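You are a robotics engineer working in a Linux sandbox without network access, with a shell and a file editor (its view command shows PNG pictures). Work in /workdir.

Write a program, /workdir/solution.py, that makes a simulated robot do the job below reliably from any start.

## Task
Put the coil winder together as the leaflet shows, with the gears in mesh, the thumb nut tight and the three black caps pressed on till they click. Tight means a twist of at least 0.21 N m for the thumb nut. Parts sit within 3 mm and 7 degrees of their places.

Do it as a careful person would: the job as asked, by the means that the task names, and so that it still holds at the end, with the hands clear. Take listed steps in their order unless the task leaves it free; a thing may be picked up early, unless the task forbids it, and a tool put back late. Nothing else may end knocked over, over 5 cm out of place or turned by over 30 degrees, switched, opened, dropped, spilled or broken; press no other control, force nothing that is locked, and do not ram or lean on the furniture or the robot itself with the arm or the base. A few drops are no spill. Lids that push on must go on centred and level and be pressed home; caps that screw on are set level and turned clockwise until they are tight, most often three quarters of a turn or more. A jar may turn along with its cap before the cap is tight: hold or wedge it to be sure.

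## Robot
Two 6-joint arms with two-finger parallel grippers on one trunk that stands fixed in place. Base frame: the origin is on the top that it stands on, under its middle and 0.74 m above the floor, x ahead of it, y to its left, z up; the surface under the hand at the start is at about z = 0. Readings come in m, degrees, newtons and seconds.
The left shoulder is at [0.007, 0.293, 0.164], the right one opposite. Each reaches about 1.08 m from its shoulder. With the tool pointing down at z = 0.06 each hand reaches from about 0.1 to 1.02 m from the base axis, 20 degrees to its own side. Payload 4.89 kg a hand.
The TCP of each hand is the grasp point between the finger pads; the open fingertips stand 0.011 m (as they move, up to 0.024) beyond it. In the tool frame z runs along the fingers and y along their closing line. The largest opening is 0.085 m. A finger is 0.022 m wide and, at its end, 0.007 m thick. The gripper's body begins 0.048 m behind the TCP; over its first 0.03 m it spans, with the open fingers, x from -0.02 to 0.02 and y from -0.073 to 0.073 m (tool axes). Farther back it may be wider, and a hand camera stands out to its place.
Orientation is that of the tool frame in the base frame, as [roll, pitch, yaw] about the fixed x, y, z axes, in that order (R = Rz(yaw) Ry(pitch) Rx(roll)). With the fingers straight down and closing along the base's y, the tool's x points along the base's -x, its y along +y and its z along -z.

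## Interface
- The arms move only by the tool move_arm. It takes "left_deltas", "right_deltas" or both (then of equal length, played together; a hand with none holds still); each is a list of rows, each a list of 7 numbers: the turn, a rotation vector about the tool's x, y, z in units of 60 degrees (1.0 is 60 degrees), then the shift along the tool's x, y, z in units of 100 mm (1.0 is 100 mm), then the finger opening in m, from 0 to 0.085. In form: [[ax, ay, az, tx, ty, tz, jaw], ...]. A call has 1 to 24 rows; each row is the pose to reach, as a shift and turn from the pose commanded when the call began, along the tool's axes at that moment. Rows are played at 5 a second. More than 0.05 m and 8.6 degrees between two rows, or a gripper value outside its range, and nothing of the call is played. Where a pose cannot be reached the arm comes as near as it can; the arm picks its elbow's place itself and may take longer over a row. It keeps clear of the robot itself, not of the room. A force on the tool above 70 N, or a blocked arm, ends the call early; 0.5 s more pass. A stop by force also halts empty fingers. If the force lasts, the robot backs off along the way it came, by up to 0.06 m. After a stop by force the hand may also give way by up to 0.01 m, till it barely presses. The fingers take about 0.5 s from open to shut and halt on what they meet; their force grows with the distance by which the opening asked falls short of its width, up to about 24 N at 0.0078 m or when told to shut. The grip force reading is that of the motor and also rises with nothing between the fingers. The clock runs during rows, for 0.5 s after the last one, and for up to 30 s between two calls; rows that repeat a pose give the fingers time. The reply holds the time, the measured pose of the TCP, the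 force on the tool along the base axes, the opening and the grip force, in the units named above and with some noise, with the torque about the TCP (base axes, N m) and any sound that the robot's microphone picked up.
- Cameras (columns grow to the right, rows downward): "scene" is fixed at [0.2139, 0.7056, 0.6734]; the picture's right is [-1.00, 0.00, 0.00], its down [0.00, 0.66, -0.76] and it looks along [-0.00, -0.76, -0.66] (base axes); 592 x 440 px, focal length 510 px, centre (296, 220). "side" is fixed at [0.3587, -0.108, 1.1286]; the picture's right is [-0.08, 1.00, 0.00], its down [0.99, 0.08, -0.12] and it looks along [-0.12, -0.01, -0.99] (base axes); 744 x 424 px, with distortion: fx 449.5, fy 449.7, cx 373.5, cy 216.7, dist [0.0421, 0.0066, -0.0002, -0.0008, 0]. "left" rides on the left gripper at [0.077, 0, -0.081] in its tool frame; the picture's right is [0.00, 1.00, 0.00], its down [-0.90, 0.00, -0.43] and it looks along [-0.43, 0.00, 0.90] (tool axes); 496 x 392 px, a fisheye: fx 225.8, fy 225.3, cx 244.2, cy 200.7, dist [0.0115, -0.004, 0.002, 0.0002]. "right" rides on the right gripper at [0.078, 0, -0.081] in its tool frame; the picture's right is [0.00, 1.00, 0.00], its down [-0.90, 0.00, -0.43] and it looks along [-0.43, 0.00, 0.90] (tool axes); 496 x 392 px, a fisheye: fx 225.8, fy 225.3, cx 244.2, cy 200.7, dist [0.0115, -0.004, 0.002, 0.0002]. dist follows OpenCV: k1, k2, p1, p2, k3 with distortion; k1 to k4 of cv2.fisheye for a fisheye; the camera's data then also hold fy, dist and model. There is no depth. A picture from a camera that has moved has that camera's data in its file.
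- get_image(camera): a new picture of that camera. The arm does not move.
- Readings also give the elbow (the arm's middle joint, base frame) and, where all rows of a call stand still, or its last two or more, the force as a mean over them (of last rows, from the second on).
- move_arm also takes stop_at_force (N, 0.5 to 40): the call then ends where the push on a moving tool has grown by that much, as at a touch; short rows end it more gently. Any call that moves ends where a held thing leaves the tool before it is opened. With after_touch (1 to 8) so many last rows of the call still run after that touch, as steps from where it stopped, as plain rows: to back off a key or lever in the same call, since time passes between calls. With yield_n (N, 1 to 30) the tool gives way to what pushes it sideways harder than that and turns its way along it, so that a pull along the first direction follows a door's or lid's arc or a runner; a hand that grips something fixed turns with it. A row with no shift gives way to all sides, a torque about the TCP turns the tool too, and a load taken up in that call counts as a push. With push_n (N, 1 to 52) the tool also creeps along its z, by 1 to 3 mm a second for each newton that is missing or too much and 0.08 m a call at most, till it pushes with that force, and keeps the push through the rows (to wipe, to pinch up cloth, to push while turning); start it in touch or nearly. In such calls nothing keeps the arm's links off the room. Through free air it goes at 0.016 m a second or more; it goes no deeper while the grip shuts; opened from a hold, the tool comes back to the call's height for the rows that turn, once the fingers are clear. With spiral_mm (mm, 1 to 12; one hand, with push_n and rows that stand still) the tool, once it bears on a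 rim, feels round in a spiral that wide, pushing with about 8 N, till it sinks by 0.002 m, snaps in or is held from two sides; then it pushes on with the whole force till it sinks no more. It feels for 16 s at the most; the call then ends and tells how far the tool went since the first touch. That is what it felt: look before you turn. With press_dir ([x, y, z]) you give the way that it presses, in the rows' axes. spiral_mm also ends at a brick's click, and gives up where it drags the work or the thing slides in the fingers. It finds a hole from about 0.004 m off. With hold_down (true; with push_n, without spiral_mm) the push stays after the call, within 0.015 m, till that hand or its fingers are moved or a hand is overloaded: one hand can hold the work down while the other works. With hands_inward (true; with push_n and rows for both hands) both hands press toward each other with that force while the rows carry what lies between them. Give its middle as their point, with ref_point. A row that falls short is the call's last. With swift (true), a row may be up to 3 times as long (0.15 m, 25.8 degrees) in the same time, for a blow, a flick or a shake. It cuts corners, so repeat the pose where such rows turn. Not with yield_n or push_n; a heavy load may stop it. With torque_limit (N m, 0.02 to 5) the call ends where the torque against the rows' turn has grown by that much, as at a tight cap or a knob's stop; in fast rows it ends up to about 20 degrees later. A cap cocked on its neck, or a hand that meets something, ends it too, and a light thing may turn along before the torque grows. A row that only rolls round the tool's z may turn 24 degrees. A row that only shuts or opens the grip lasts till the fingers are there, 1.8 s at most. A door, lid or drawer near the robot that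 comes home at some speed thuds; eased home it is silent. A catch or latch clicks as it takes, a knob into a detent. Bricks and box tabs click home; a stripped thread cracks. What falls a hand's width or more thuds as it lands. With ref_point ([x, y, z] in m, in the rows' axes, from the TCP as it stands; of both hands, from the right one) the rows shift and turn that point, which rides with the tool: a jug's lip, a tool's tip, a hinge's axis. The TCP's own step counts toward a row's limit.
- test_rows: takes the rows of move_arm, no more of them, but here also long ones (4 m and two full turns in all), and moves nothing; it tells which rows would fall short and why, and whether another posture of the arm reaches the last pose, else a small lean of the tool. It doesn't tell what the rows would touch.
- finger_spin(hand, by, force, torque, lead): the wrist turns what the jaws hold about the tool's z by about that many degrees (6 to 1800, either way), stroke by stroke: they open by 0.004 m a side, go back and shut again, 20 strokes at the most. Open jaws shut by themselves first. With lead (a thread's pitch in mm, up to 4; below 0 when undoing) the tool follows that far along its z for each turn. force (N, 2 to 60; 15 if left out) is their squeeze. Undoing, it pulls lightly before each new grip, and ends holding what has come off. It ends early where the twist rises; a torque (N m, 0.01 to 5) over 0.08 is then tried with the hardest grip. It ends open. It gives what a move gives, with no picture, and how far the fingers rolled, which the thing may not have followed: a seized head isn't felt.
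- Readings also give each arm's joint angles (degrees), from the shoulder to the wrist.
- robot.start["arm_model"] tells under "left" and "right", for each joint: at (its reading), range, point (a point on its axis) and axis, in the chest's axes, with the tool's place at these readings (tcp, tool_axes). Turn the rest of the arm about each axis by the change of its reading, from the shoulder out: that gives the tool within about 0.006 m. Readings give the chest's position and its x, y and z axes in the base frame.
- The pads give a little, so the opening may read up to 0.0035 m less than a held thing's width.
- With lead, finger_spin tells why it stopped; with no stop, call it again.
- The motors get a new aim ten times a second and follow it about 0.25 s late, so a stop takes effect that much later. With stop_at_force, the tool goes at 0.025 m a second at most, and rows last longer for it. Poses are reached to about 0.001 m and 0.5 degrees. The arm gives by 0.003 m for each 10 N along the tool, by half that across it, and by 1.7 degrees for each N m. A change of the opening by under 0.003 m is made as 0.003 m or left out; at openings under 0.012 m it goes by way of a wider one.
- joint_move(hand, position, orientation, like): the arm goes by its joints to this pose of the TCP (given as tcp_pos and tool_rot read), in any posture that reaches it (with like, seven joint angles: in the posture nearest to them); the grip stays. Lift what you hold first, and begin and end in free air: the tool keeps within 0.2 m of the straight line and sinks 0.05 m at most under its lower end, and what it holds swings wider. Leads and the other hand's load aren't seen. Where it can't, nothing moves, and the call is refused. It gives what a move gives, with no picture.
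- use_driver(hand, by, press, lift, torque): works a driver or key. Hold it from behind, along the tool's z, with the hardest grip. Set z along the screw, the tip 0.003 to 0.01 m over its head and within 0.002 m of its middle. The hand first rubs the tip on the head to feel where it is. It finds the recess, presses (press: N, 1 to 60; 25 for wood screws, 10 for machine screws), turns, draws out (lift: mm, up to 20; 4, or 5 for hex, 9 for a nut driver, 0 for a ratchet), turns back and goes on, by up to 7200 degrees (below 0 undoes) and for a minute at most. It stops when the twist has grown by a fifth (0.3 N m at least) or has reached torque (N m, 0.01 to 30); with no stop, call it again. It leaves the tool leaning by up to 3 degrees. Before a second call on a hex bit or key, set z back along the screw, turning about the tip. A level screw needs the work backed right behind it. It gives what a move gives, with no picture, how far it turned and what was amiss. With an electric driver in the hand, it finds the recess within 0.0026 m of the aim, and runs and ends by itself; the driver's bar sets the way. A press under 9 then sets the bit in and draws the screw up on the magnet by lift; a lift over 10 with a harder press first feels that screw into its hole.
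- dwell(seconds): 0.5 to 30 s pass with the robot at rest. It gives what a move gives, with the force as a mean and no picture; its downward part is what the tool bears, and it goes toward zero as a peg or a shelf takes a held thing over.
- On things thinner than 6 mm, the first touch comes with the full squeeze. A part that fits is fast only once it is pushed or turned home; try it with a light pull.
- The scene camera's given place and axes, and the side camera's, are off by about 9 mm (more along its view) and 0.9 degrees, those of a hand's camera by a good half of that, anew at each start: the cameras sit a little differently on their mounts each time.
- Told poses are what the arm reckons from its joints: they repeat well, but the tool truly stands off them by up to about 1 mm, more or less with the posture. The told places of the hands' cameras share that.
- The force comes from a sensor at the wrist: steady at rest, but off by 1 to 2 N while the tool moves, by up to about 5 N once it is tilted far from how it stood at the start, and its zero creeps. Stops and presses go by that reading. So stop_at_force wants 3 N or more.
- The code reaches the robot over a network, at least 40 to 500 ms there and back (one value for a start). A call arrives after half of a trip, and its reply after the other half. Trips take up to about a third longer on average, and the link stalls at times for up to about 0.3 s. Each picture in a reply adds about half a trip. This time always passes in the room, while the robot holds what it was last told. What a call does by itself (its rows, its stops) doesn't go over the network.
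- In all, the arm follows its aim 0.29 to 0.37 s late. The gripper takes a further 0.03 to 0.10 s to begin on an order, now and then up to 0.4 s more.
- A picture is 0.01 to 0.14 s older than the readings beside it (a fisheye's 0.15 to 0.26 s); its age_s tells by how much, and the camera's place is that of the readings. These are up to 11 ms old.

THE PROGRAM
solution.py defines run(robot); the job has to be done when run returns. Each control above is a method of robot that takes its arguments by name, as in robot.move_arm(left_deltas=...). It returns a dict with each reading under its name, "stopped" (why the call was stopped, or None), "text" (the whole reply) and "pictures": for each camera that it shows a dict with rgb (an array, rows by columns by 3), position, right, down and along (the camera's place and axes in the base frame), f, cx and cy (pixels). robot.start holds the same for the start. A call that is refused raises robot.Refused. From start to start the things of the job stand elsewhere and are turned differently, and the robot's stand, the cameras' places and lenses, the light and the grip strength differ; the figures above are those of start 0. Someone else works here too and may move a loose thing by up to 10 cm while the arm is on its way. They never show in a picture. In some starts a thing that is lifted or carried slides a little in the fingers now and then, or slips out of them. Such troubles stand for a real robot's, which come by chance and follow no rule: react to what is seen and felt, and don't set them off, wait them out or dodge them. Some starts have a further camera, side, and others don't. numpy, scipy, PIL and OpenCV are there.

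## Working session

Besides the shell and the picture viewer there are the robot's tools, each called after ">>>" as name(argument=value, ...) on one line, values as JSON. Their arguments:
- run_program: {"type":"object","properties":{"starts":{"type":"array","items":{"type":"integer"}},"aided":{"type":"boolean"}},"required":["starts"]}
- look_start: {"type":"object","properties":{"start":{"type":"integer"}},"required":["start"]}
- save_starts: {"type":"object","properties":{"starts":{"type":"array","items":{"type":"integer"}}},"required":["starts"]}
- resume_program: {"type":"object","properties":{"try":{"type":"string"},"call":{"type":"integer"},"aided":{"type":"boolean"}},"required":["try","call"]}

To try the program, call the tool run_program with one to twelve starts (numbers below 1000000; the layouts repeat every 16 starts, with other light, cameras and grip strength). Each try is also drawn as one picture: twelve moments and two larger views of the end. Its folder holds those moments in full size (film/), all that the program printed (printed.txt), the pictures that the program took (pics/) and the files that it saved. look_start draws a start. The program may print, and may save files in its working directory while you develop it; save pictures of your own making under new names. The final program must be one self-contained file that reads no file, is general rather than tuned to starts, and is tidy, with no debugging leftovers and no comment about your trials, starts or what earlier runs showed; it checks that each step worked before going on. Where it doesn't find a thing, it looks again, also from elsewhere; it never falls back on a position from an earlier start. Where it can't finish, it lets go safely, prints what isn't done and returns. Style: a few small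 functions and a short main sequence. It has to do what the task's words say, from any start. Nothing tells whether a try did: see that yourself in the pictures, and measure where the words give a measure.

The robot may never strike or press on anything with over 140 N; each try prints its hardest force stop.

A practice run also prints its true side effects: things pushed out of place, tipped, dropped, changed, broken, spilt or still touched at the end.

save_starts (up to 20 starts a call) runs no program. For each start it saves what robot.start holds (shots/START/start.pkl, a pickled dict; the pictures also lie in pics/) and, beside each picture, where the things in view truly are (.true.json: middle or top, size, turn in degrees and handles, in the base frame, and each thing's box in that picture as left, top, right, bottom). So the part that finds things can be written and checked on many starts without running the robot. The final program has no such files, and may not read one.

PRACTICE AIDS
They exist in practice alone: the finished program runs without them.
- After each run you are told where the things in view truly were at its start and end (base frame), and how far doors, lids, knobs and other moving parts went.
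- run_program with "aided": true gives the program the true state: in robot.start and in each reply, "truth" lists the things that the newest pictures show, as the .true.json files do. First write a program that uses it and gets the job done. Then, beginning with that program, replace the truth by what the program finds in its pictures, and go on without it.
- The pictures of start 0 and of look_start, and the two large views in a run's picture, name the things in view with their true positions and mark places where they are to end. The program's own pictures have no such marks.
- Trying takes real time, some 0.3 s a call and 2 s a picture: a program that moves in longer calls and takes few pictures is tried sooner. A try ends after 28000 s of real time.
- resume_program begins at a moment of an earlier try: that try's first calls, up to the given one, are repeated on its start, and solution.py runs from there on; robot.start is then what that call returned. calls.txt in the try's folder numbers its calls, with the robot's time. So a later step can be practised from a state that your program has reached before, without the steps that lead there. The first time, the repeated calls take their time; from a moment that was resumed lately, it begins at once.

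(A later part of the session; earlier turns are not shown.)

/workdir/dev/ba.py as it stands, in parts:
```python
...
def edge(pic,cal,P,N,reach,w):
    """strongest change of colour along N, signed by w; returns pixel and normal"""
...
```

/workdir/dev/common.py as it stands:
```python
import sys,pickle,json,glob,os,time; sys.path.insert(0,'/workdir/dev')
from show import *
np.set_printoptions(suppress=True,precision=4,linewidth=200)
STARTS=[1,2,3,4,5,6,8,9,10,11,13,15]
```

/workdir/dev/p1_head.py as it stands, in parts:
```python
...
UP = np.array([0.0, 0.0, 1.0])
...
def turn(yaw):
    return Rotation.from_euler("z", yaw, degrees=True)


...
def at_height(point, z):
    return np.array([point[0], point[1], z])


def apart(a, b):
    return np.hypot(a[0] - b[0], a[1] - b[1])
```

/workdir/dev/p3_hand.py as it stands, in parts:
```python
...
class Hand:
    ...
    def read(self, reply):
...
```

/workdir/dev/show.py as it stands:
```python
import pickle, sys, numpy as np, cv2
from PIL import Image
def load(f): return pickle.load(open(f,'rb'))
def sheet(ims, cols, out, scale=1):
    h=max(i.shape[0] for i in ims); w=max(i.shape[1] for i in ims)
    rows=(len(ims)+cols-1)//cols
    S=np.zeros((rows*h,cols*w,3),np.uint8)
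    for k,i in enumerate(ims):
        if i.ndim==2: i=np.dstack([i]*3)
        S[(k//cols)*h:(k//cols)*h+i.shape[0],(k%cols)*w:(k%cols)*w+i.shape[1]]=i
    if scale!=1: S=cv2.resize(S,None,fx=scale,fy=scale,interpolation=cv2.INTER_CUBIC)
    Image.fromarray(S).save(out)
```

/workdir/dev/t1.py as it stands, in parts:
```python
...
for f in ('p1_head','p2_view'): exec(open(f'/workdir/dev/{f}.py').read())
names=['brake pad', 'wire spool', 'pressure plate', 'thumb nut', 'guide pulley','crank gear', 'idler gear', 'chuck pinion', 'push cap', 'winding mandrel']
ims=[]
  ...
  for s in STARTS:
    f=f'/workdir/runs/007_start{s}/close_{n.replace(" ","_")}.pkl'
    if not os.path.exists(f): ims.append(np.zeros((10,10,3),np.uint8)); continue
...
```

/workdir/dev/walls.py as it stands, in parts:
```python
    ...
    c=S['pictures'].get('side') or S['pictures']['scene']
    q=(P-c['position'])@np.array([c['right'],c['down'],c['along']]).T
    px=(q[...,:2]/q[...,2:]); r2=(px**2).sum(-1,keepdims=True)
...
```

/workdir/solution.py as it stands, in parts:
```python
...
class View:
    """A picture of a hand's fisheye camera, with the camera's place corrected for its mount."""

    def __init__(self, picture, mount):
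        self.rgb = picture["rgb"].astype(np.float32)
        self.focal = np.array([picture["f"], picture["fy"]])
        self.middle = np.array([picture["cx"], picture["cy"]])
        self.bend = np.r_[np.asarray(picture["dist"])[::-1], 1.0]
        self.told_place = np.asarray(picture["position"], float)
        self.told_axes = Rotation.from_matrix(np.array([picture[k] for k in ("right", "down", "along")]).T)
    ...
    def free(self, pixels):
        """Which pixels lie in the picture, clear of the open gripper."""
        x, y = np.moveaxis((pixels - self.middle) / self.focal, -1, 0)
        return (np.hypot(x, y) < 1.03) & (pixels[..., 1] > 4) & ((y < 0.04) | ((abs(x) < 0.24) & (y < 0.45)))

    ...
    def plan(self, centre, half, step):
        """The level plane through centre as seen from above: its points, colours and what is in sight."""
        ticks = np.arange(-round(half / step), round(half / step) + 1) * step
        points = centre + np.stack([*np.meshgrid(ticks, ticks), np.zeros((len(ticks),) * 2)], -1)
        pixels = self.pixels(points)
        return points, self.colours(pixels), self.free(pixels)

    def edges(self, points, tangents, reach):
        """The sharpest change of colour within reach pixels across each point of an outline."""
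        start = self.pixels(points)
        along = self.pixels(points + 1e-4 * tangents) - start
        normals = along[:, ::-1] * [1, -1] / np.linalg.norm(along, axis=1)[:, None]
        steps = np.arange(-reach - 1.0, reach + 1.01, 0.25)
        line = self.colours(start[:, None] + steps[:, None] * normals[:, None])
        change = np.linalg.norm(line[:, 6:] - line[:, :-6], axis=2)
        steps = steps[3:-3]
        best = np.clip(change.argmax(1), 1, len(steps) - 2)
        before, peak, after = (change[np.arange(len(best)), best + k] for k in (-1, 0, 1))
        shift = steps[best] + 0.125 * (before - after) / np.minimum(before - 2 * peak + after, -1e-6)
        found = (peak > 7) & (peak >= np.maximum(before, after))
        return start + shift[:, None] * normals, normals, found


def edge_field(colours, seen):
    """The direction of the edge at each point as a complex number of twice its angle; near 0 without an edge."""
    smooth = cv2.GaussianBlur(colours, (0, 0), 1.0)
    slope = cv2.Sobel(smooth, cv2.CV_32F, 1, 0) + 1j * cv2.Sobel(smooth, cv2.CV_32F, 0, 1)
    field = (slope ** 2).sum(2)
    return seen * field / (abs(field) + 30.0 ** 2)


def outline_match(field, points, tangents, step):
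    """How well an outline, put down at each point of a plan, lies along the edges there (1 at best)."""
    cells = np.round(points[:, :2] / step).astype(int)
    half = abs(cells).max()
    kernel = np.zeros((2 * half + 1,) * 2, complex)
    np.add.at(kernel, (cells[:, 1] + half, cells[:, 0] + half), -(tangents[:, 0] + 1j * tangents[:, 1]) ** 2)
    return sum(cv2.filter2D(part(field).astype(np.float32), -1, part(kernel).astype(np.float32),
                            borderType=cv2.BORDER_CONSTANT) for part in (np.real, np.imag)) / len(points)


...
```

View /workdir/v/a.png

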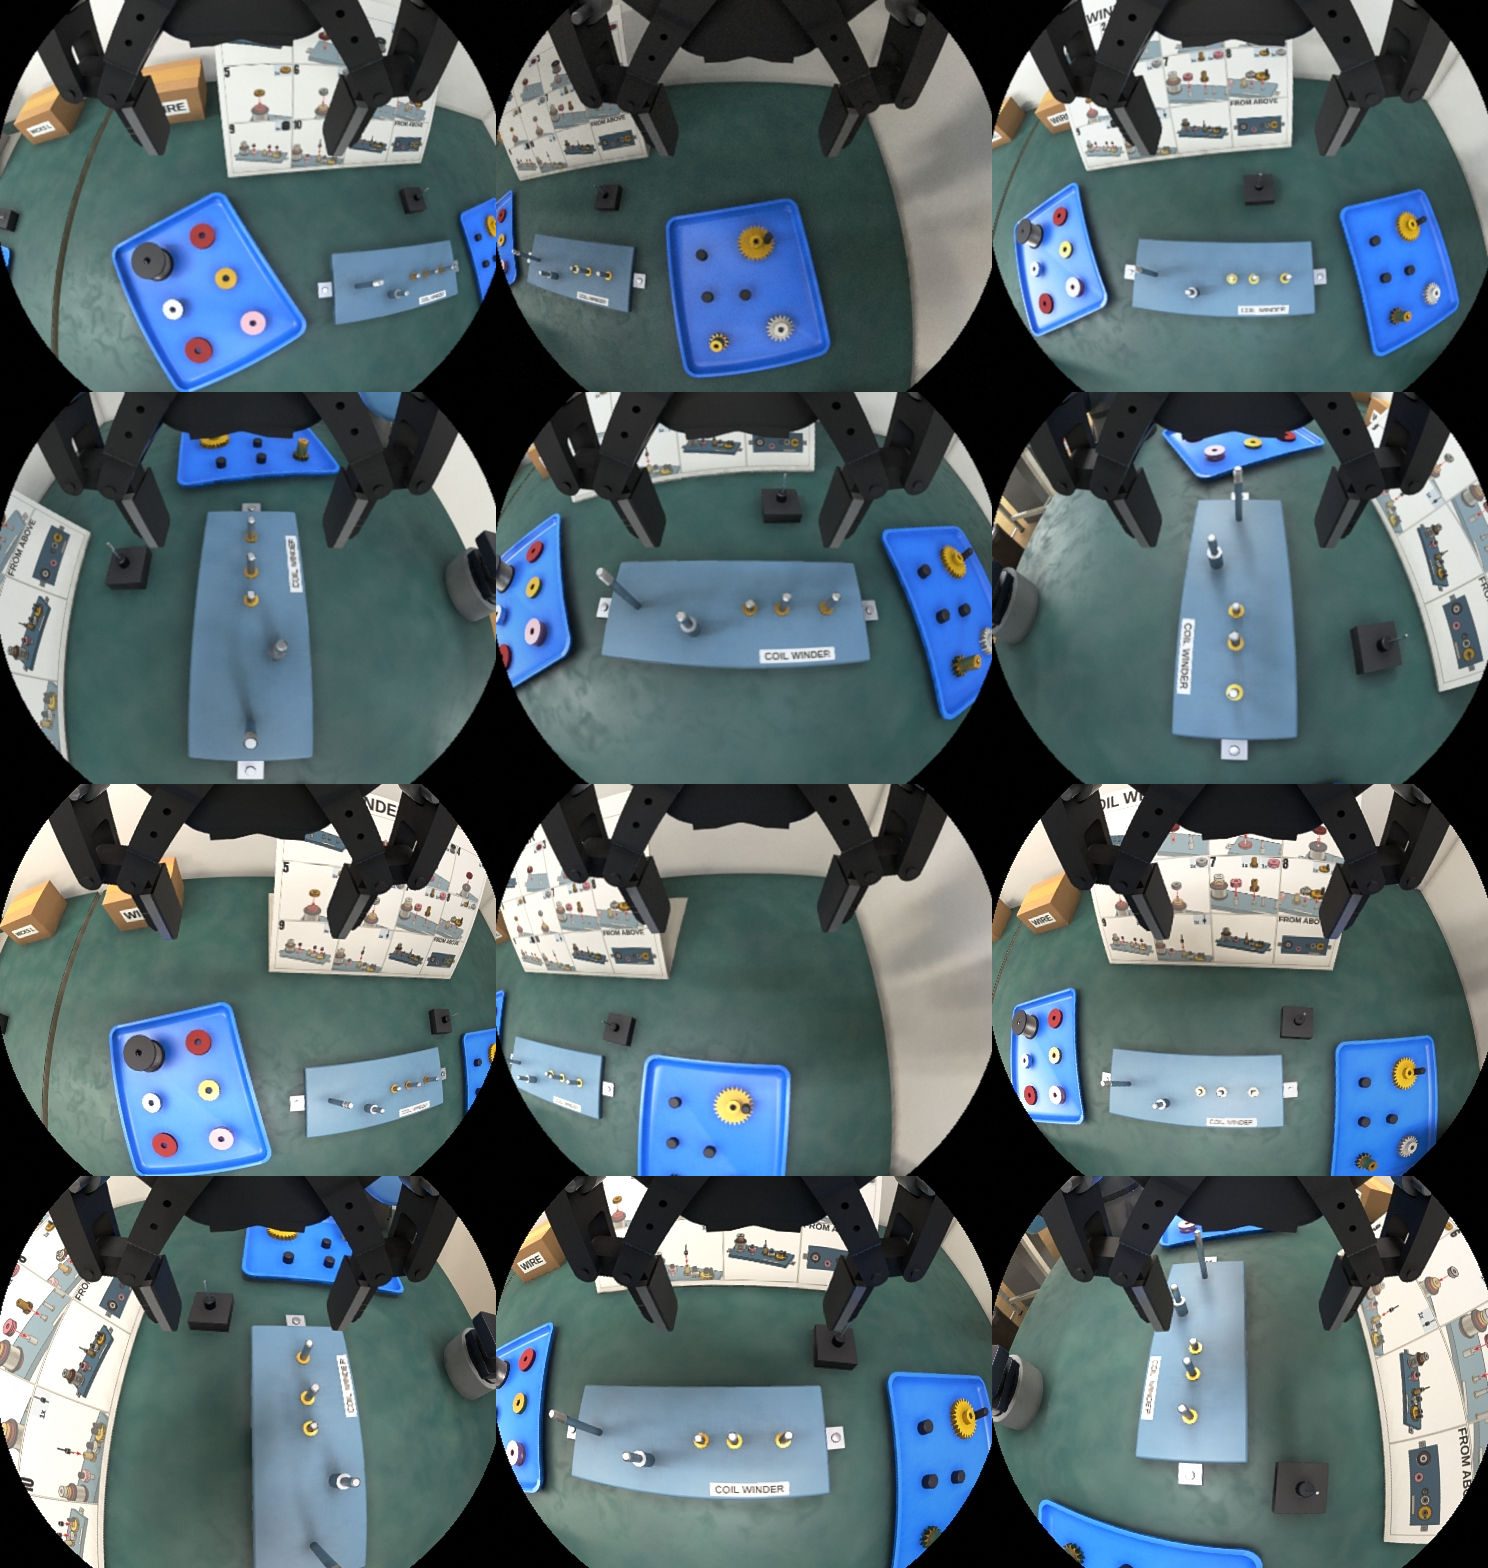

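```bash
cd /workdir/dev; cat > p2_view.py <<'E'


# ---------------------------------------------------------------- pictures

class View:
    """A picture of a hand's fisheye camera, with the camera's place corrected for its mount."""

    def __init__(self, picture, mount):
        self.rgb = picture["rgb"].astype(np.float32)
        self.focal = np.array([picture["f"], picture["fy"]])
        self.middle = np.array([picture["cx"], picture["cy"]])
        self.bend = np.r_[np.asarray(picture["dist"])[::-1], 1.0]
        self.told_place = np.asarray(picture["position"], float)
        self.told_axes = Rotation.from_matrix(np.array([picture[k] for k in ("right", "down", "along")]).T)
        self.remount(mount)

    def remount(self, mount):
        self.place = self.told_place + self.told_axes.apply(mount[:3])
        self.axes = (self.told_axes * Rotation.from_rotvec(mount[3:6])).as_matrix()

    def pixels(self, points):
        q = (points - self.place) @ self.axes
        across = np.hypot(q[..., 0], q[..., 1]) + 1e-12
        angle = np.arctan2(across, q[..., 2])
        return self.middle + self.focal * q[..., :2] * (angle * np.polyval(self.bend, angle ** 2) / across)[..., None]

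    def free(self, pixels):
        """Which pixels lie in the picture, clear of the open gripper."""
        x, y = np.moveaxis((pixels - self.middle) / self.focal, -1, 0)
        return (np.hypot(x, y) < 1.03) & (pixels[..., 1] > 4) & ((y < 0.08) | ((abs(x) < 0.26) & (y < 0.55)))

    def colours(self, pixels):
        where = [pixels[..., 1], pixels[..., 0]]
        return np.stack([map_coordinates(self.rgb[..., c], where, order=1, mode="nearest") for c in range(3)], -1)

    def plan(self, centre, half, step):
        """The level plane through centre as seen from above: its points, colours and what is in sight."""
        ticks = np.arange(-round(half / step), round(half / step) + 1) * step
        points = centre + np.stack([*np.meshgrid(ticks, ticks), np.zeros((len(ticks),) * 2)], -1)
        pixels = self.pixels(points)
        return points, self.colours(pixels), self.free(pixels)

    def edges(self, points, tangents, reach):
        """The sharpest change of colour within reach pixels across each point of an outline."""
        start = self.pixels(points)
        along = self.pixels(points + 1e-4 * tangents) - start
        normals = along[:, ::-1] * [1, -1] / np.linalg.norm(along, axis=1)[:, None]
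        steps = np.arange(-reach - 1.0, reach + 1.01, 0.25)
        line = self.colours(start[:, None] + steps[:, None] * normals[:, None])
        change = np.linalg.norm(line[:, 6:] - line[:, :-6], axis=2)
        steps = steps[3:-3]
        best = np.clip(change.argmax(1), 1, len(steps) - 2)
        before, peak, after = (change[np.arange(len(best)), best + k] for k in (-1, 0, 1))
        shift = steps[best] + 0.125 * (before - after) / np.minimum(before - 2 * peak + after, -1e-6)
        found = (peak > 7) & (peak >= np.maximum(before, after)) & self.free(start)
        return start + shift[:, None] * normals, normals, found

    def misfit(self, points, edges):
        pixels, normals, found = edges
        return ((self.pixels(points) - pixels) * normals).sum(1)[found]


def circle(radius, z, count=48):
    angles = np.arange(count) * 2 * np.pi / count
    out = np.stack([np.cos(angles), np.sin(angles), 0 * angles], 1)
    return radius * out + z * UP, np.cross(UP, out)


def line(a, b, z, count):
    a, b = at_height(a, z), at_height(b, z)
    return np.linspace(a, b, count), np.tile((b - a) / np.linalg.norm(b - a), (count, 1))


def joined(outlines):
    return tuple(np.concatenate(parts) for parts in zip(*outlines))


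def placed(outline, pose):
    """An outline (points and tangents) put at a pose: x, y, z and yaw."""
    return turn(pose[3]).apply(outline[0]) + pose[:3], turn(pose[3]).apply(outline[1])


def edge_field(colours, seen, blur):
    """The direction of the edge at each point as a complex number of twice its angle; near 0 without an edge."""
    smooth = cv2.GaussianBlur(colours, (0, 0), blur)
    slope = cv2.Sobel(smooth, cv2.CV_32F, 1, 0) + 1j * cv2.Sobel(smooth, cv2.CV_32F, 0, 1)
    field = (slope ** 2).sum(2)
    return seen * field / (abs(field) + (40.0 / blur) ** 2)


def outline_match(field, outline, step):
    """How well an outline, put down at each point of a plan, lies along the edges there (1 at best)."""
    points, tangents = outline
    cells = np.round(points[:, :2] / step).astype(int)
    half = abs(cells).max()
    kernel = np.zeros((2 * half + 1,) * 2, complex)
    np.add.at(kernel, (cells[:, 1] + half, cells[:, 0] + half), -(tangents[:, 0] + 1j * tangents[:, 1]) ** 2)
    return sum(cv2.filter2D(part(field).astype(np.float32), -1, part(kernel).astype(np.float32),
                            borderType=cv2.BORDER_CONSTANT) for part in (np.real, np.imag)) / len(points)


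def search(view, outline, centre, half, yaws, step=0.002):
    """The pose on the level of centre at which an outline lies best along the edges, and how well."""
    points, colours, seen = view.plan(centre, half + abs(outline[0][:, :2]).max(), step)
    field = edge_field(colours, seen, 1.5)
    near = abs(points - centre).max(2) <= half
    scores = np.array([near * outline_match(field, placed(outline, [0, 0, 0, yaw]), step) for yaw in yaws])
    which, row, column = np.unravel_index(scores.argmax(), scores.shape)
    return np.r_[points[row, column], yaws[which]], scores.max()


def settle(view, outline, pose, reaches, doubt):
    """Slides an outline onto the edges near it, by about doubt; gives its pose, the edges and the share that fits."""
    shift = np.zeros(4)
    for reach in reaches:
        edges = view.edges(*placed(outline, pose + shift * doubt), reach)
        shift = least_squares(lambda s: np.r_[view.misfit(placed(outline, pose + s * doubt)[0], edges), 0.5 * s],
                              shift, loss="cauchy", f_scale=reach / 6, max_nfev=12).x
    pose = pose + shift * doubt
    return pose, edges, np.sum(abs(view.misfit(placed(outline, pose)[0], edges)) < 0.8) / len(outline[0])
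E
cat > p4_base.py <<'E'


# ---------------------------------------------------------------- the base of the winder

DECK = 0.014
GEAR_POSTS = (0.0162, 0.0467, 0.0912)


def base_outline():
    """Edges of the base plate, its label and its washers; x runs from the spool to the crank."""
    length, width, z = 0.1344, 0.0543, 0.012
    return joined([line((-0.125, width), (0.125, width), z, 40), line((-0.125, -width), (0.015, -width), z, 24),
                   line((0.103, -width), (0.127, -width), z, 6), line((0.03, -0.0385), (0.09, -0.0385), DECK, 12),
                   *(line((x, 0.018 * s), (x, 0.05 * s), z, 8) for x in (-length, length) for s in (-1, 1)),
                   *(line((x, -0.049), (x, -0.0415), DECK, 3) for x in (0.025, 0.0955))])


def base_edges(view, around, half, yaws):
    """The base as one picture shows it: its pose and edges, or None."""
    pose, _ = search(view, base_outline(), at_height(around, 0.012), half, yaws)
    pose[2] = 0.0
    pose, edges, share = settle(view, base_outline(), pose, (7, 4, 2), [0.01, 0.01, 0.01, 3.0])
    return (pose, edges) if share > 0.45 else None


def calibrate(views, sightings):
    """The camera's mount and the base's pose that agree best with all pictures."""
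    points = base_outline()
    start = np.r_[np.zeros(6), sightings[0][0][[0, 1, 3]]]

    def misfit(x):
        there = placed(points, [x[6], x[7], 0.0, x[8]])[0]
        for view in views:
            view.remount(x[:6])
        return np.concatenate([view.misfit(there, seen[1]) for view, seen in zip(views, sightings)] + [20 * x[:6]])

    for loss, scale in (("soft_l1", 1.0), ("cauchy", 0.3)):
        fit = least_squares(misfit, start, loss=loss, f_scale=scale, x_scale=[1e-3] * 8 + [0.3], max_nfev=30)
        start = fit.x
    return fit.x[:6], np.array([fit.x[6], fit.x[7], 0.0, fit.x[8]]), np.median(abs(fit.fun))
E
cat > t3.py <<'E'
from common import *
for f in ('p1_head','p2_view','p4_base'): exec(open(f'/workdir/dev/{f}.py').read())
out={}
for s in STARTS:
  for side in ('left','right'):
    t=time.time()
    V=[View(load(f'/workdir/runs/007_start{s}/{n}.pkl')['pic'],np.zeros(6)) for n in [f'plate_{side}']+[f'cal_{side}_{k}' for k in range(5)]]
    first=base_edges(V[0],[0.3,0],0.16,np.arange(-130,-49,2.0))
    S=[first]+[base_edges(v,first[0],0.03,first[0][3]+np.arange(-2,3,2.)) for v in V[1:]]
    ok=[k for k,x in enumerate(S) if x is not None]
    m,b,r=calibrate([V[k] for k in ok],[S[k] for k in ok])
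    print(s,side,ok,(m[:3]*1e3).round(1),np.degrees(m[3:]).round(2),(b[:2]*1e3).round(1),b[3].round(2),r.round(2),round(time.time()-t,1))
    out[s,side]=(m,b)
pickle.dump(out,open('cal7.pkl','wb'))
E
python t3.py
```

```text
1 left [0, 1, 2, 3, 4, 5] [-2.3  1.8  2.7] [-0.57 -0.24  0.24] [326.3  31.4] -90.79 0.2 0.6
1 right [0, 1, 2, 3, 4, 5] [  0.    1.3 -10.2] [-0.45  0.25 -0.06] [326.6  29.9] -90.13 0.19 0.6
2 left [0, 1, 2, 3, 4, 5] [ 7.1 -4.3  5.8] [0.19 0.04 0.17] [277.8 -19.7] -90.26 0.19 0.7
2 right [0, 1, 2, 3, 4, 5] [-0.1  4.1  5.4] [-0.29  0.26  0.07] [276.7 -20.4] -89.86 0.21 0.6
3 left [0, 1, 2, 3, 4, 5] [ 1.  -2.3 -2.7] [ 0.32 -0.47  0.28] [327.   32.1] -90.57 0.22 0.6
3 right [0, 1, 2, 3, 4, 5] [-2.2 -3.3 -5.7] [ 0.15 -0.01 -0.53] [326.8  30.7] -89.89 0.19 0.6
4 left [0, 1, 2, 3, 4, 5] [-1.2  5.2  3.8] [ 0.57  0.36 -0.41] [326.5  31.2] -89.79 0.22 0.6
4 right [0, 1, 2, 3, 4, 5] [5.8 1.  3. ] [-0.05  0.75  0.29] [327.1  29.9] -90.32 0.21 0.6
5 left [0, 1, 2, 3, 4, 5] [-0.2 -6.3 -4. ] [0.73 0.5  0.12] [327.2 -70.7] -90.21 0.21 0.6
5 right [0, 1, 2, 3, 4, 5] [-2.  -3.5 -7.8] [-0.15  0.31  0.14] [328.  -69.8] -89.95 0.23 0.6
6 left [0, 1, 2, 3, 4, 5] [ -3.    0.7 -10.5] [ 0.13 -0.11  0.5 ] [275.3 -20.5] -90.18 0.22 0.6
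6 right [0, 1, 2, 3, 4, 5] [0.6 1.3 5.3] [ 0.22  0.46 -0.1 ] [276.7 -20.5] -89.89 0.22 0.6
8 left [0, 1, 2, 3, 4, 5] [ 1.6 -1.6  5.3] [0.47 0.1  0.52] [327.1  31.3] -90.36 0.2 0.6
8 right [0, 1, 2, 3, 4, 5] [ 1.   3.  -5.4] [-0.63  0.73  0.44] [326.8  30.1] -89.97 0.21 0.6
9 left [0, 1, 2, 3, 4, 5] [-3.  -4.6 -1.7] [-0.16  0.34 -0.14] [326.7  30.9] -90.24 0.21 0.6
9 right [0, 1, 2, 3, 4, 5] [ 4.7 -1.4  8.1] [-0.33 -0.3  -0.21] [327.3  29.8] -90.0 0.2 0.6
10 left [0, 1, 2, 3, 4, 5] [ 1.3  1.4 -6.1] [-0.07  0.09  0.28] [275.6  80.1] -89.88 0.26 0.7
10 right [0, 1, 2, 3, 4, 5] [-3.1 -0.6 -4. ] [ 0.3   0.27 -0.45] [276.5  80. ] -89.3 0.22 0.7
11 left [0, 1, 2, 3, 4, 5] [ 1.5 -0.8  4.6] [ 0.19 -0.41  0.04] [326.6  29.7] -90.44 0.2 0.6
11 right [0, 1, 2, 3, 4, 5] [-0.3  4.8  3.8] [-0.24  0.08 -0.98] [327.1  30.2] -89.88 0.24 0.6
13 left [0, 1, 2, 3, 4, 5] [ 1.9  0.3 -2.5] [0.26 0.08 0.59] [328.1  29.9] -90.1 0.22 0.6
13 right [0, 1, 2, 3, 4, 5] [-2.3  2.5 -3.3] [-0.1   0.31 -0.56] [326.3  30.2] -89.5 0.22 0.6
15 left [0, 1, 2, 3, 4, 5] [-4.5  1.7 -4.3] [ 0.02 -0.24  0.54] [326.6  31.2] -90.28 0.21 0.6
15 right [0, 1, 2, 3, 4, 5] [ 3.7  5.8 -8.4] [-0.29  0.53 -0.97] [326.4  30.2] -89.38 0.25 0.6
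```

```bash
cd /workdir/dev; cat > t4.py <<'E'
from common import *
for f in ('p1_head','p2_view','p4_base'): exec(open(f'/workdir/dev/{f}.py').read())
cal=load('cal7.pkl')
ims=[]
for n,zs in [('crank gear',(0.014,0.024,0.042)),('idler gear',(0.014,0.024)),('chuck pinion',(0.014,0.04)),('thumb nut',(0.02,)),('push cap',(0.018,)),('winding mandrel',(0.018,0.028,0.06))]:
  for s in (6,):
    d=load(f'/workdir/runs/007_start{s}/close_{n.replace(" ","_")}.pkl'); v=View(d['pic'],cal[s,d['side']][0])
    c=np.array([t['centre'] for t in d['truth'] if t['name']==n][0])
    for z in zs:
        P,C,F=v.plan(at_height(c,z),0.03,0.000125)
        px=v.pixels(P).astype(np.float32)
        im=cv2.remap(d['pic']['rgb'],px[...,0],px[...,1],cv2.INTER_LANCZOS4)
        if 'mand' in n: im=np.clip(im*2.0,0,255).astype(np.uint8)
        for k in range(0,481,40): im[k,::8]=(255,0,0); im[::8,k]=(255,0,0)
        cv2.putText(im,f'{n} {z}',(5,20),0,0.6,(255,255,255),1)
        ims.append(im)
sheet(ims,4,'/workdir/v/a.png')
E
python t4.py
```

```text
(no output)
```

View /workdir/v/a.png

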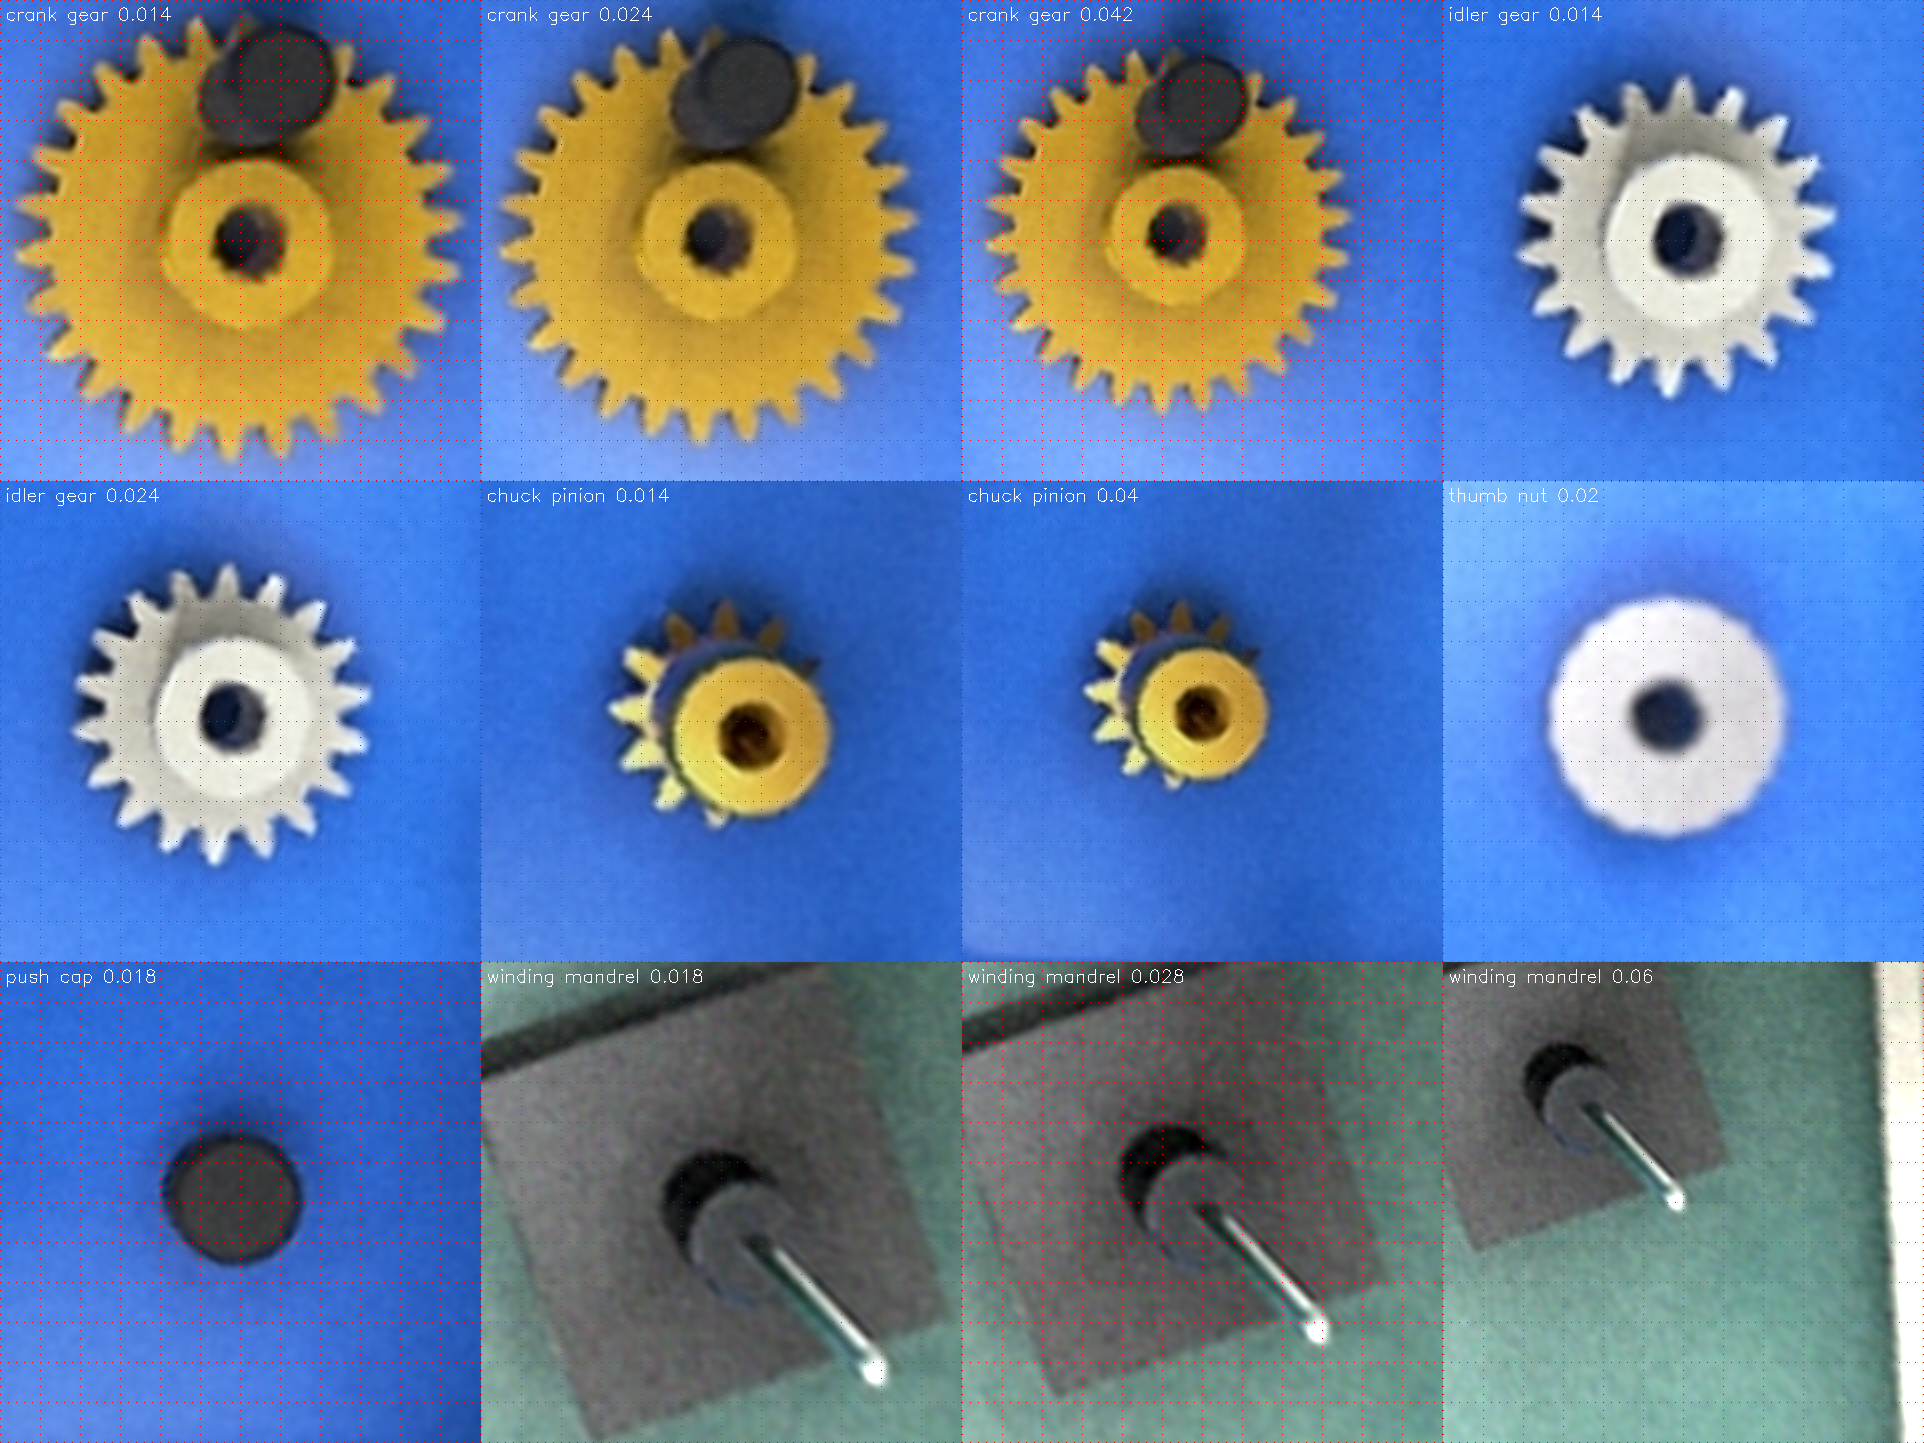

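```bash
cd /workdir/dev; cat > t5.py <<'E'
from common import *
for f in ('p1_head','p2_view','p4_base'): exec(open(f'/workdir/dev/{f}.py').read())
cal=load('cal7.pkl')
G={'brake pad':(.013,.012),'wire spool':(.017,.044),'pressure plate':(.011,.012),'thumb nut':(.01,.02),'guide pulley':(.011,.018),'crank gear':(.017,.014),'idler gear':(.008,.024),'chuck pinion':(.006,.04),'push cap':(.004,.018),'mandrel holder':(.016,.018),'tray':None,'bench':None,'deck':None}
D={n:[] for n in G}
for s in STARTS:
  for f in glob.glob(f'/workdir/runs/007_start{s}/*.pkl'):
    d=load(f); m,b=cal[s,d['side']]; v=View(d['pic'],m)
    def add(n,P):
        px=v.pixels(P)
        if v.free(px).all() and apart(P[0],v.place)<0.9*(v.place[2]-P[0,2]): D[n].append(np.median(v.colours(px),0))
    for t in d['truth']:
        n=t['name']
        if G.get(n): add(n,circle(*G[n],16)[0]+at_height(t['centre'],0))
        if n=='push cap' or n=='thumb nut': add('tray',circle(.022,.004,16)[0]+at_height(t['centre'],0))
        if n=='mandrel holder': add('bench',circle(.045,.0,16)[0]+at_height(t['centre'],0))
    add('bench',circle(.02,.0,16)[0]+b[:3]-[0.1,0,0]); add('deck',circle(.03,.014,16)[0]+b[:3])
for n,x in D.items():
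    x=np.array(x); q=lambda a:np.percentile(a,[0,3,50,97,100]).round(2)
    print(f'{n:15}',len(x),'max',q(x.max(1)).astype(int),'r/g',q(x[:,0]/x[:,1]),'b/g',q(x[:,2]/x[:,1]))
E
python t5.py
```

```text
brake pad       98 max [133 144 176 253 254] r/g [2.3  2.39 2.56 2.72 2.79] b/g [0.92 0.94 1.   1.09 1.12]
wire spool      26 max [ 55  55  81 112 123] r/g [0.96 0.97 1.03 1.1  1.1 ] b/g [0.99 1.   1.03 1.08 1.09]
pressure plate  74 max [159 169 244 254 255] r/g [0.98 1.   1.16 1.39 1.45] b/g [0.36 0.38 0.44 0.93 0.97]
thumb nut       72 max [161 182 247 255 255] r/g [0.96 0.96 1.   1.07 1.09] b/g [0.96 0.96 1.   1.05 1.06]
guide pulley    71 max [211 218 254 255 255] r/g [0.98 1.   1.17 1.39 1.42] b/g [0.99 1.   1.04 1.09 1.1 ]
crank gear      37 max [131 140 195 230 254] r/g [1.08 1.21 1.3  1.33 1.35] b/g [0.21 0.22 0.3  0.41 0.51]
idler gear      38 max [178 198 230 254 254] r/g [0.93 0.95 1.01 1.05 1.05] b/g [0.91 0.92 0.95 1.   1.01]
chuck pinion    59 max [125 130 224 255 255] r/g [0.89 0.97 1.13 1.3  1.33] b/g [0.39 0.39 0.66 0.99 1.25]
push cap        205 max [ 35  45  74 115 122] r/g [0.73 0.8  0.98 1.02 1.04] b/g [0.99 1.01 1.08 1.57 1.76]
mandrel holder  69 max [32 34 54 77 77] r/g [0.93 0.93 1.   1.05 1.09] b/g [0.97 0.97 1.03 1.07 1.08]
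tray            273 max [158 177 246 254 255] r/g [0.38 0.41 0.53 0.75 0.81] b/g [1.1  1.29 1.76 2.07 2.12]
bench           198 max [ 54  61 108 150 183] r/g [0.67 0.69 0.77 0.85 0.87] b/g [0.91 0.92 0.96 1.01 1.04]
deck            153 max [ 88 110 165 219 238] r/g [0.74 0.75 0.8  0.85 0.9 ] b/g [1.07 1.11 1.17 1.24 1.25]
```

```bash
cd /workdir/dev; cat > p5_parts.py <<'E'


# ---------------------------------------------------------------- the parts

TRAY = 0.004
PAINTS = {                        # limits of red / green, blue / green and the brightest channel
    "red": ((1.9, 0.7, 60), (9.0, 1.4, 256)),
    "yellow": ((0.95, 0.0, 80), (1.6, 0.88, 256)),
    "pink": ((0.97, 0.92, 150), (1.6, 1.2, 256)),
    "white": ((0.9, 0.87, 130), (1.12, 1.12, 256)),
    "black": ((0.89, 0.9, 0), (1.2, 1.3, 130)),
    "blue": ((0.2, 1.28, 80), (0.85, 4.0, 256)),
}


@dataclass
class Part:
    name: str
    paint: str
    radius: float                 # of the face that shows from above
    face: float                   # height of that face above the part's foot
    rims: tuple                   # its sharp edges
    width: float                  # where the fingers take it
    tips: float                   # height of the fingertips above its foot
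    teeth: int = 0


def rims(*circles):
    return joined([circle(radius, z, round(radius * 2000) + 12) for radius, z in circles])


def square(half, z):
    corners = half * np.array([(1, 1), (-1, 1), (-1, -1), (1, -1), (1, 1)])
    return joined([line(0.9 * a + 0.1 * b, 0.1 * a + 0.9 * b, z, 14) for a, b in zip(corners, corners[1:])])


PAD = Part("brake pad", "red", 0.02, 0.008, rims((0.02, 0.008), (0.0047, 0.008)), 0.04, 0.0015)
SPOOL = Part("spool", "black", 0.027, 0.04, rims((0.027, 0.04), (0.005, 0.04)), 0.054, 0.022)
PLATE = Part("pressure plate", "yellow", 0.016, 0.008, rims((0.016, 0.008), (0.0047, 0.008)), 0.032, 0.0015)
NUT = Part("thumb nut", "white", 0.0148, 0.016, rims((0.0148, 0.016), (0.0045, 0.016)), 0.03, 0.004)
PULLEY = Part("guide pulley", "pink", 0.017, 0.014, rims((0.017, 0.014), (0.0044, 0.014)), 0.034, 0.0015)
PINION = Part("chuck pinion", "yellow", 0.008, 0.036, rims((0.008, 0.036), (0.0034, 0.036)), 0.016, 0.018, 12)
IDLER = Part("idler gear", "white", 0.018, 0.012, rims((0.01, 0.02), (0.0044, 0.02)), 0.02, 0.0115, 18)
CRANK = Part("crank gear", "yellow", 0.026, 0.012, rims((0.01, 0.02), (0.0044, 0.02)), 0.056, 0.002, 26)
CAP = Part("cap", "black", 0.0085, 0.014, rims((0.0085, 0.0135)), 0.017, 0.003)
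MANDREL = Part("mandrel", "black", 0.024, 0.018, square(0.024, 0.018), 0.004, 0.032)


def painted(colours, paint):
    red, green, blue = np.moveaxis(colours + 1.0, -1, 0)
    traits = np.stack([red / green, blue / green, colours.max(-1)], -1)
    return ((traits >= PAINTS[paint][0]) & (traits <= PAINTS[paint][1])).all(-1)


def blobs(view, part, centre, half, step):
    """Where a patch of the part's size and colour lies near centre, the likeliest first."""
    points, colours, seen = view.plan(centre + part.face * UP, half + 0.05, step)
    ticks = np.arange(-round(0.05 / step), round(0.05 / step) + 1) * step
    out = np.hypot(*np.meshgrid(ticks, ticks))
    inside, around = out < part.radius, abs(out - 1.2 * part.radius - 0.007) < 0.004
    if part is not CAP:
        inside &= out > 0.004
    kernel = inside / inside.sum() - around / around.sum()
    score = cv2.filter2D((painted(colours, part.paint) & seen).astype(np.float32), -1, kernel)
    score *= seen & (abs(points - centre)[..., :2].max(2) <= half)
    found = []
    while score.max() > 0.35 and len(found) < 6:
        best = points[np.unravel_index(score.argmax(), score.shape)]
        found.append((at_height(best, centre[2]), score.max()))
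        score[np.linalg.norm(points - best, axis=2) < 1.8 * part.radius] = 0.0
    return found


def tooth_phase(view, gear, foot):
    """The bearing of one of the gear's teeth."""
    ring = view.colours(view.pixels(circle(gear.teeth * 0.001, 0.01, 360)[0] + foot))
    return -np.degrees(np.angle(np.fft.fft(ring[:, 0])[gear.teeth])) / gear.teeth
E
cat > t6.py <<'E'
from common import *
for f in ('p1_head','p2_view','p4_base','p5_parts'): exec(open(f'/workdir/dev/{f}.py').read())
cal=load('cal7.pkl')
N={'brake pad':PAD,'wire spool':SPOOL,'pressure plate':PLATE,'thumb nut':NUT,'guide pulley':PULLEY,'crank gear':CRANK,'idler gear':IDLER,'chuck pinion':PINION,'push cap':CAP,'winding mandrel':MANDREL}
for k,(n,p) in enumerate(N.items()):
  side='left' if k<5 else 'right'; row=[]
  for s in STARTS:
    d=load(f'/workdir/runs/007_start{s}/survey_{side}.pkl'); v=View(d['pic'],cal[s,side][0])
    T=[t['centre'] for t in d['truth'] if t['name']==n]
    B=blobs(v,p,at_height(v.place,0 if p is MANDREL else TRAY),0.3,0.002)
    row.append(' '.join(('+' if T and min(apart(b,t) for t in T)<0.008 else '-')+'%d'%(sc*100) for b,sc in B))
  print(n,' | '.join(row))
for k,(n,p) in enumerate(N.items()):
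  side='left' if k<5 else 'right'; row=[]
  for s in STARTS:
    f=f'/workdir/runs/007_start{s}/close_{n.replace(" ","_")}.pkl'
    if not os.path.exists(f): continue
    d=load(f); v=View(d['pic'],cal[s,side][0])
    c=np.array([t['centre'] for t in d['truth'] if t['name']==n][0]); z=0 if p is MANDREL else TRAY
    B=blobs(v,p,at_height(c,z)+[0.004,-0.003,0],0.015,0.001)
    if not B: print('none',n,s); continue
    pose=np.r_[B[0][0],0]
    if p is MANDREL: pose=search(v,p.rims,at_height(pose,0.018),0.008,np.arange(0,90,3.),0.001)[0]-[0,0,0.018,0]
    q,e,sh=settle(v,p.rims,pose,(5,3,2),[.004,.004,.0001,3])
    q2,e,sh2=settle(v,p.rims,q,(2,2),[.004,.004,.01,3])
    row.append(np.r_[(pose[:2]-c[:2])*1e3,(q[:2]-c[:2])*1e3,(q2[2]-z)*1e3,sh,sh2,B[0][1]])
  row=np.array(row); print(f'{n:16}','mean',row.mean(0).round(2),'sd',row.std(0)[:5].round(2),'min',row.min(0)[5:].round(2))
E
python t6.py
```

```text
brake pad +83 +83 | +85 +83 | +84 +80 | +90 +85 | +80 +79 | +84 +81 | +89 +86 | +83 +78 | +90 +88 | +86 +84 | +83 +80 | +84 +80
wire spool +93 -79 | +90 | +91 -73 | +83 | +85 | +91 -87 | +88 -39 -38 | +90 -76 | +95 | +92 -85 -40 -36 | +87 | +92 -37
pressure plate +90 | +87 -67 -65 | +93 | +49 -42 | +51 -45 -40 -38 -36 -35 | -65 -57 +46 | +91 | +90 | +86 -37 | +80 | +91 | +93
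thumb nut +90 -66 -59 -47 -45 -45 | -91 +86 -67 -41 | +88 -69 -63 -57 -43 -42 | +98 -97 -77 -75 -71 -57 | -99 +92 -76 -59 -55 -51 | +88 -70 -65 -53 -48 -43 | +74 -65 -63 -55 -44 -44 | +90 -71 -44 | -95 +92 -81 -58 -55 -54 | +82 -68 -66 -56 -54 -53 | +76 -73 -60 -59 -44 | +95 -89 -79 -50 -47 -44
guide pulley +86 -69 -51 -51 -45 -43 | +98 -60 -49 | +86 -64 -61 -52 -52 -51 | +95 -70 -61 -55 -55 -52 | +99 -65 -53 -49 -40 | +98 -83 -57 -55 -41 | +89 -73 -61 -46 -44 -35 | +91 -60 -40 | +96 -63 -61 -56 -51 -47 | +93 -69 -59 -53 -52 -52 | +85 -58 -57 -55 -47 | +99 -65 -61 -59 -57 -49
crank gear +85 | +86 | +89 | +89 | +67 | +88 | +87 | +88 | +87 | +86 | +87 | +86
idler gear +78 -60 -41 -41 -39 | +87 -73 -68 -64 -55 -45 | +87 -59 -50 -42 -41 -39 | +88 -59 -51 -47 -35 | -85 +80 -50 -36 -36 -36 | +89 -47 -42 | +88 -54 -49 -36 -36 | +78 -76 -61 -59 -58 -54 | -78 -66 -59 -57 -54 -53 | +88 -60 -56 -51 -36 | +86 -84 -59 -54 -54 -50 | +86 -59 -57 -51 -49 -35
chuck pinion +91 -71 -71 -64 -64 -56 | -93 -87 -62 -60 -51 -50 | +98 -75 -75 -61 -60 -53 | +85 -61 -60 -59 -51 -50 | +98 -78 -67 -66 -65 -65 | -69 -63 -61 -54 -52 -50 | -96 -62 -62 -61 -59 -54 | -100 +81 -60 -60 -51 -48 | -62 -60 -54 -52 -50 -40 | +89 -62 -59 -59 -57 -50 | +93 -57 -55 -53 -51 -45 | +89 -59 -57 -51 -50 -46
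push cap -73 -72 -68 -66 -65 -65 | -81 -64 -57 -55 -55 -48 | -75 -64 -64 -63 -62 -62 | -74 -57 -57 -55 -52 +47 | -57 -57 -56 -54 -52 | -63 -63 -55 -55 -54 -52 | -72 -65 -63 -59 -58 -58 | -69 -67 -54 -54 -52 -51 | -75 -72 -64 -64 -59 -58 | -72 -70 -64 -63 -63 -63 | -70 -63 -57 -56 -56 -55 | -69 -63 -62 -60 -59 -51
winding mandrel +99 -65 | +98 | -66 -44 | +99 | +98 | +96 -49 | +99 -51 -40 |  | +99 | +96 | +99 | +94
brake pad        mean [-0.42  0.08 -0.29  0.18 -1.8   0.94  0.94  0.9 ] sd [0.76 1.19 0.79 1.24 1.19] min [0.88 0.88 0.88]
wire spool       mean [-1.    0.25 -0.37  0.25 -1.47  0.81  0.81  0.91] sd [0.71 1.42 0.79 1.19 0.33] min [0.74 0.72 0.89]
pressure plate   mean [-0.92  0.58 -0.79  0.46 -4.34  0.79  0.87  0.92] sd [0.86 1.19 0.75 1.22 0.42] min [0.54 0.74 0.9 ]
thumb nut        mean [-0.5   0.25 -0.46  0.33 -1.48  0.99  0.99  0.88] sd [0.96 1.16 0.88 1.16 0.49] min [0.94 0.94 0.84]
guide pulley     mean [-0.5   0.17 -0.5   0.27  0.95  0.99  0.99  0.94] sd [1.04 1.21 0.92 1.15 0.58] min [0.94 0.94 0.91]
crank gear       mean [-0.17 -0.25  0.12 -0.06 -5.08  0.96  0.95  0.82] sd [0.69 0.72 0.43 0.62 1.25] min [0.89 0.87 0.81]
idler gear       mean [ 0.33 -0.58  0.35 -0.4  -4.37  0.91  0.96  0.82] sd [0.94 0.64 0.72 0.54 1.97] min [0.68 0.89 0.68]
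chuck pinion     mean [-0.08 -0.58  0.36 -0.25  0.37  0.96  0.96  0.97] sd [0.28 0.64 0.22 0.74 0.76] min [0.89 0.87 0.85]
push cap         mean [-0.33 -1.67 -0.16 -0.57  0.65  0.87  0.89  0.71] sd [0.47 0.47 0.49 0.55 1.19] min [0.72 0.72 0.66]
winding mandrel  mean [-0.75  0.33 -0.28  0.09 -1.27  0.75  0.78  0.96] sd [1.09 0.62 1.02 0.46 1.4 ] min [0.64 0.68 0.92]
```

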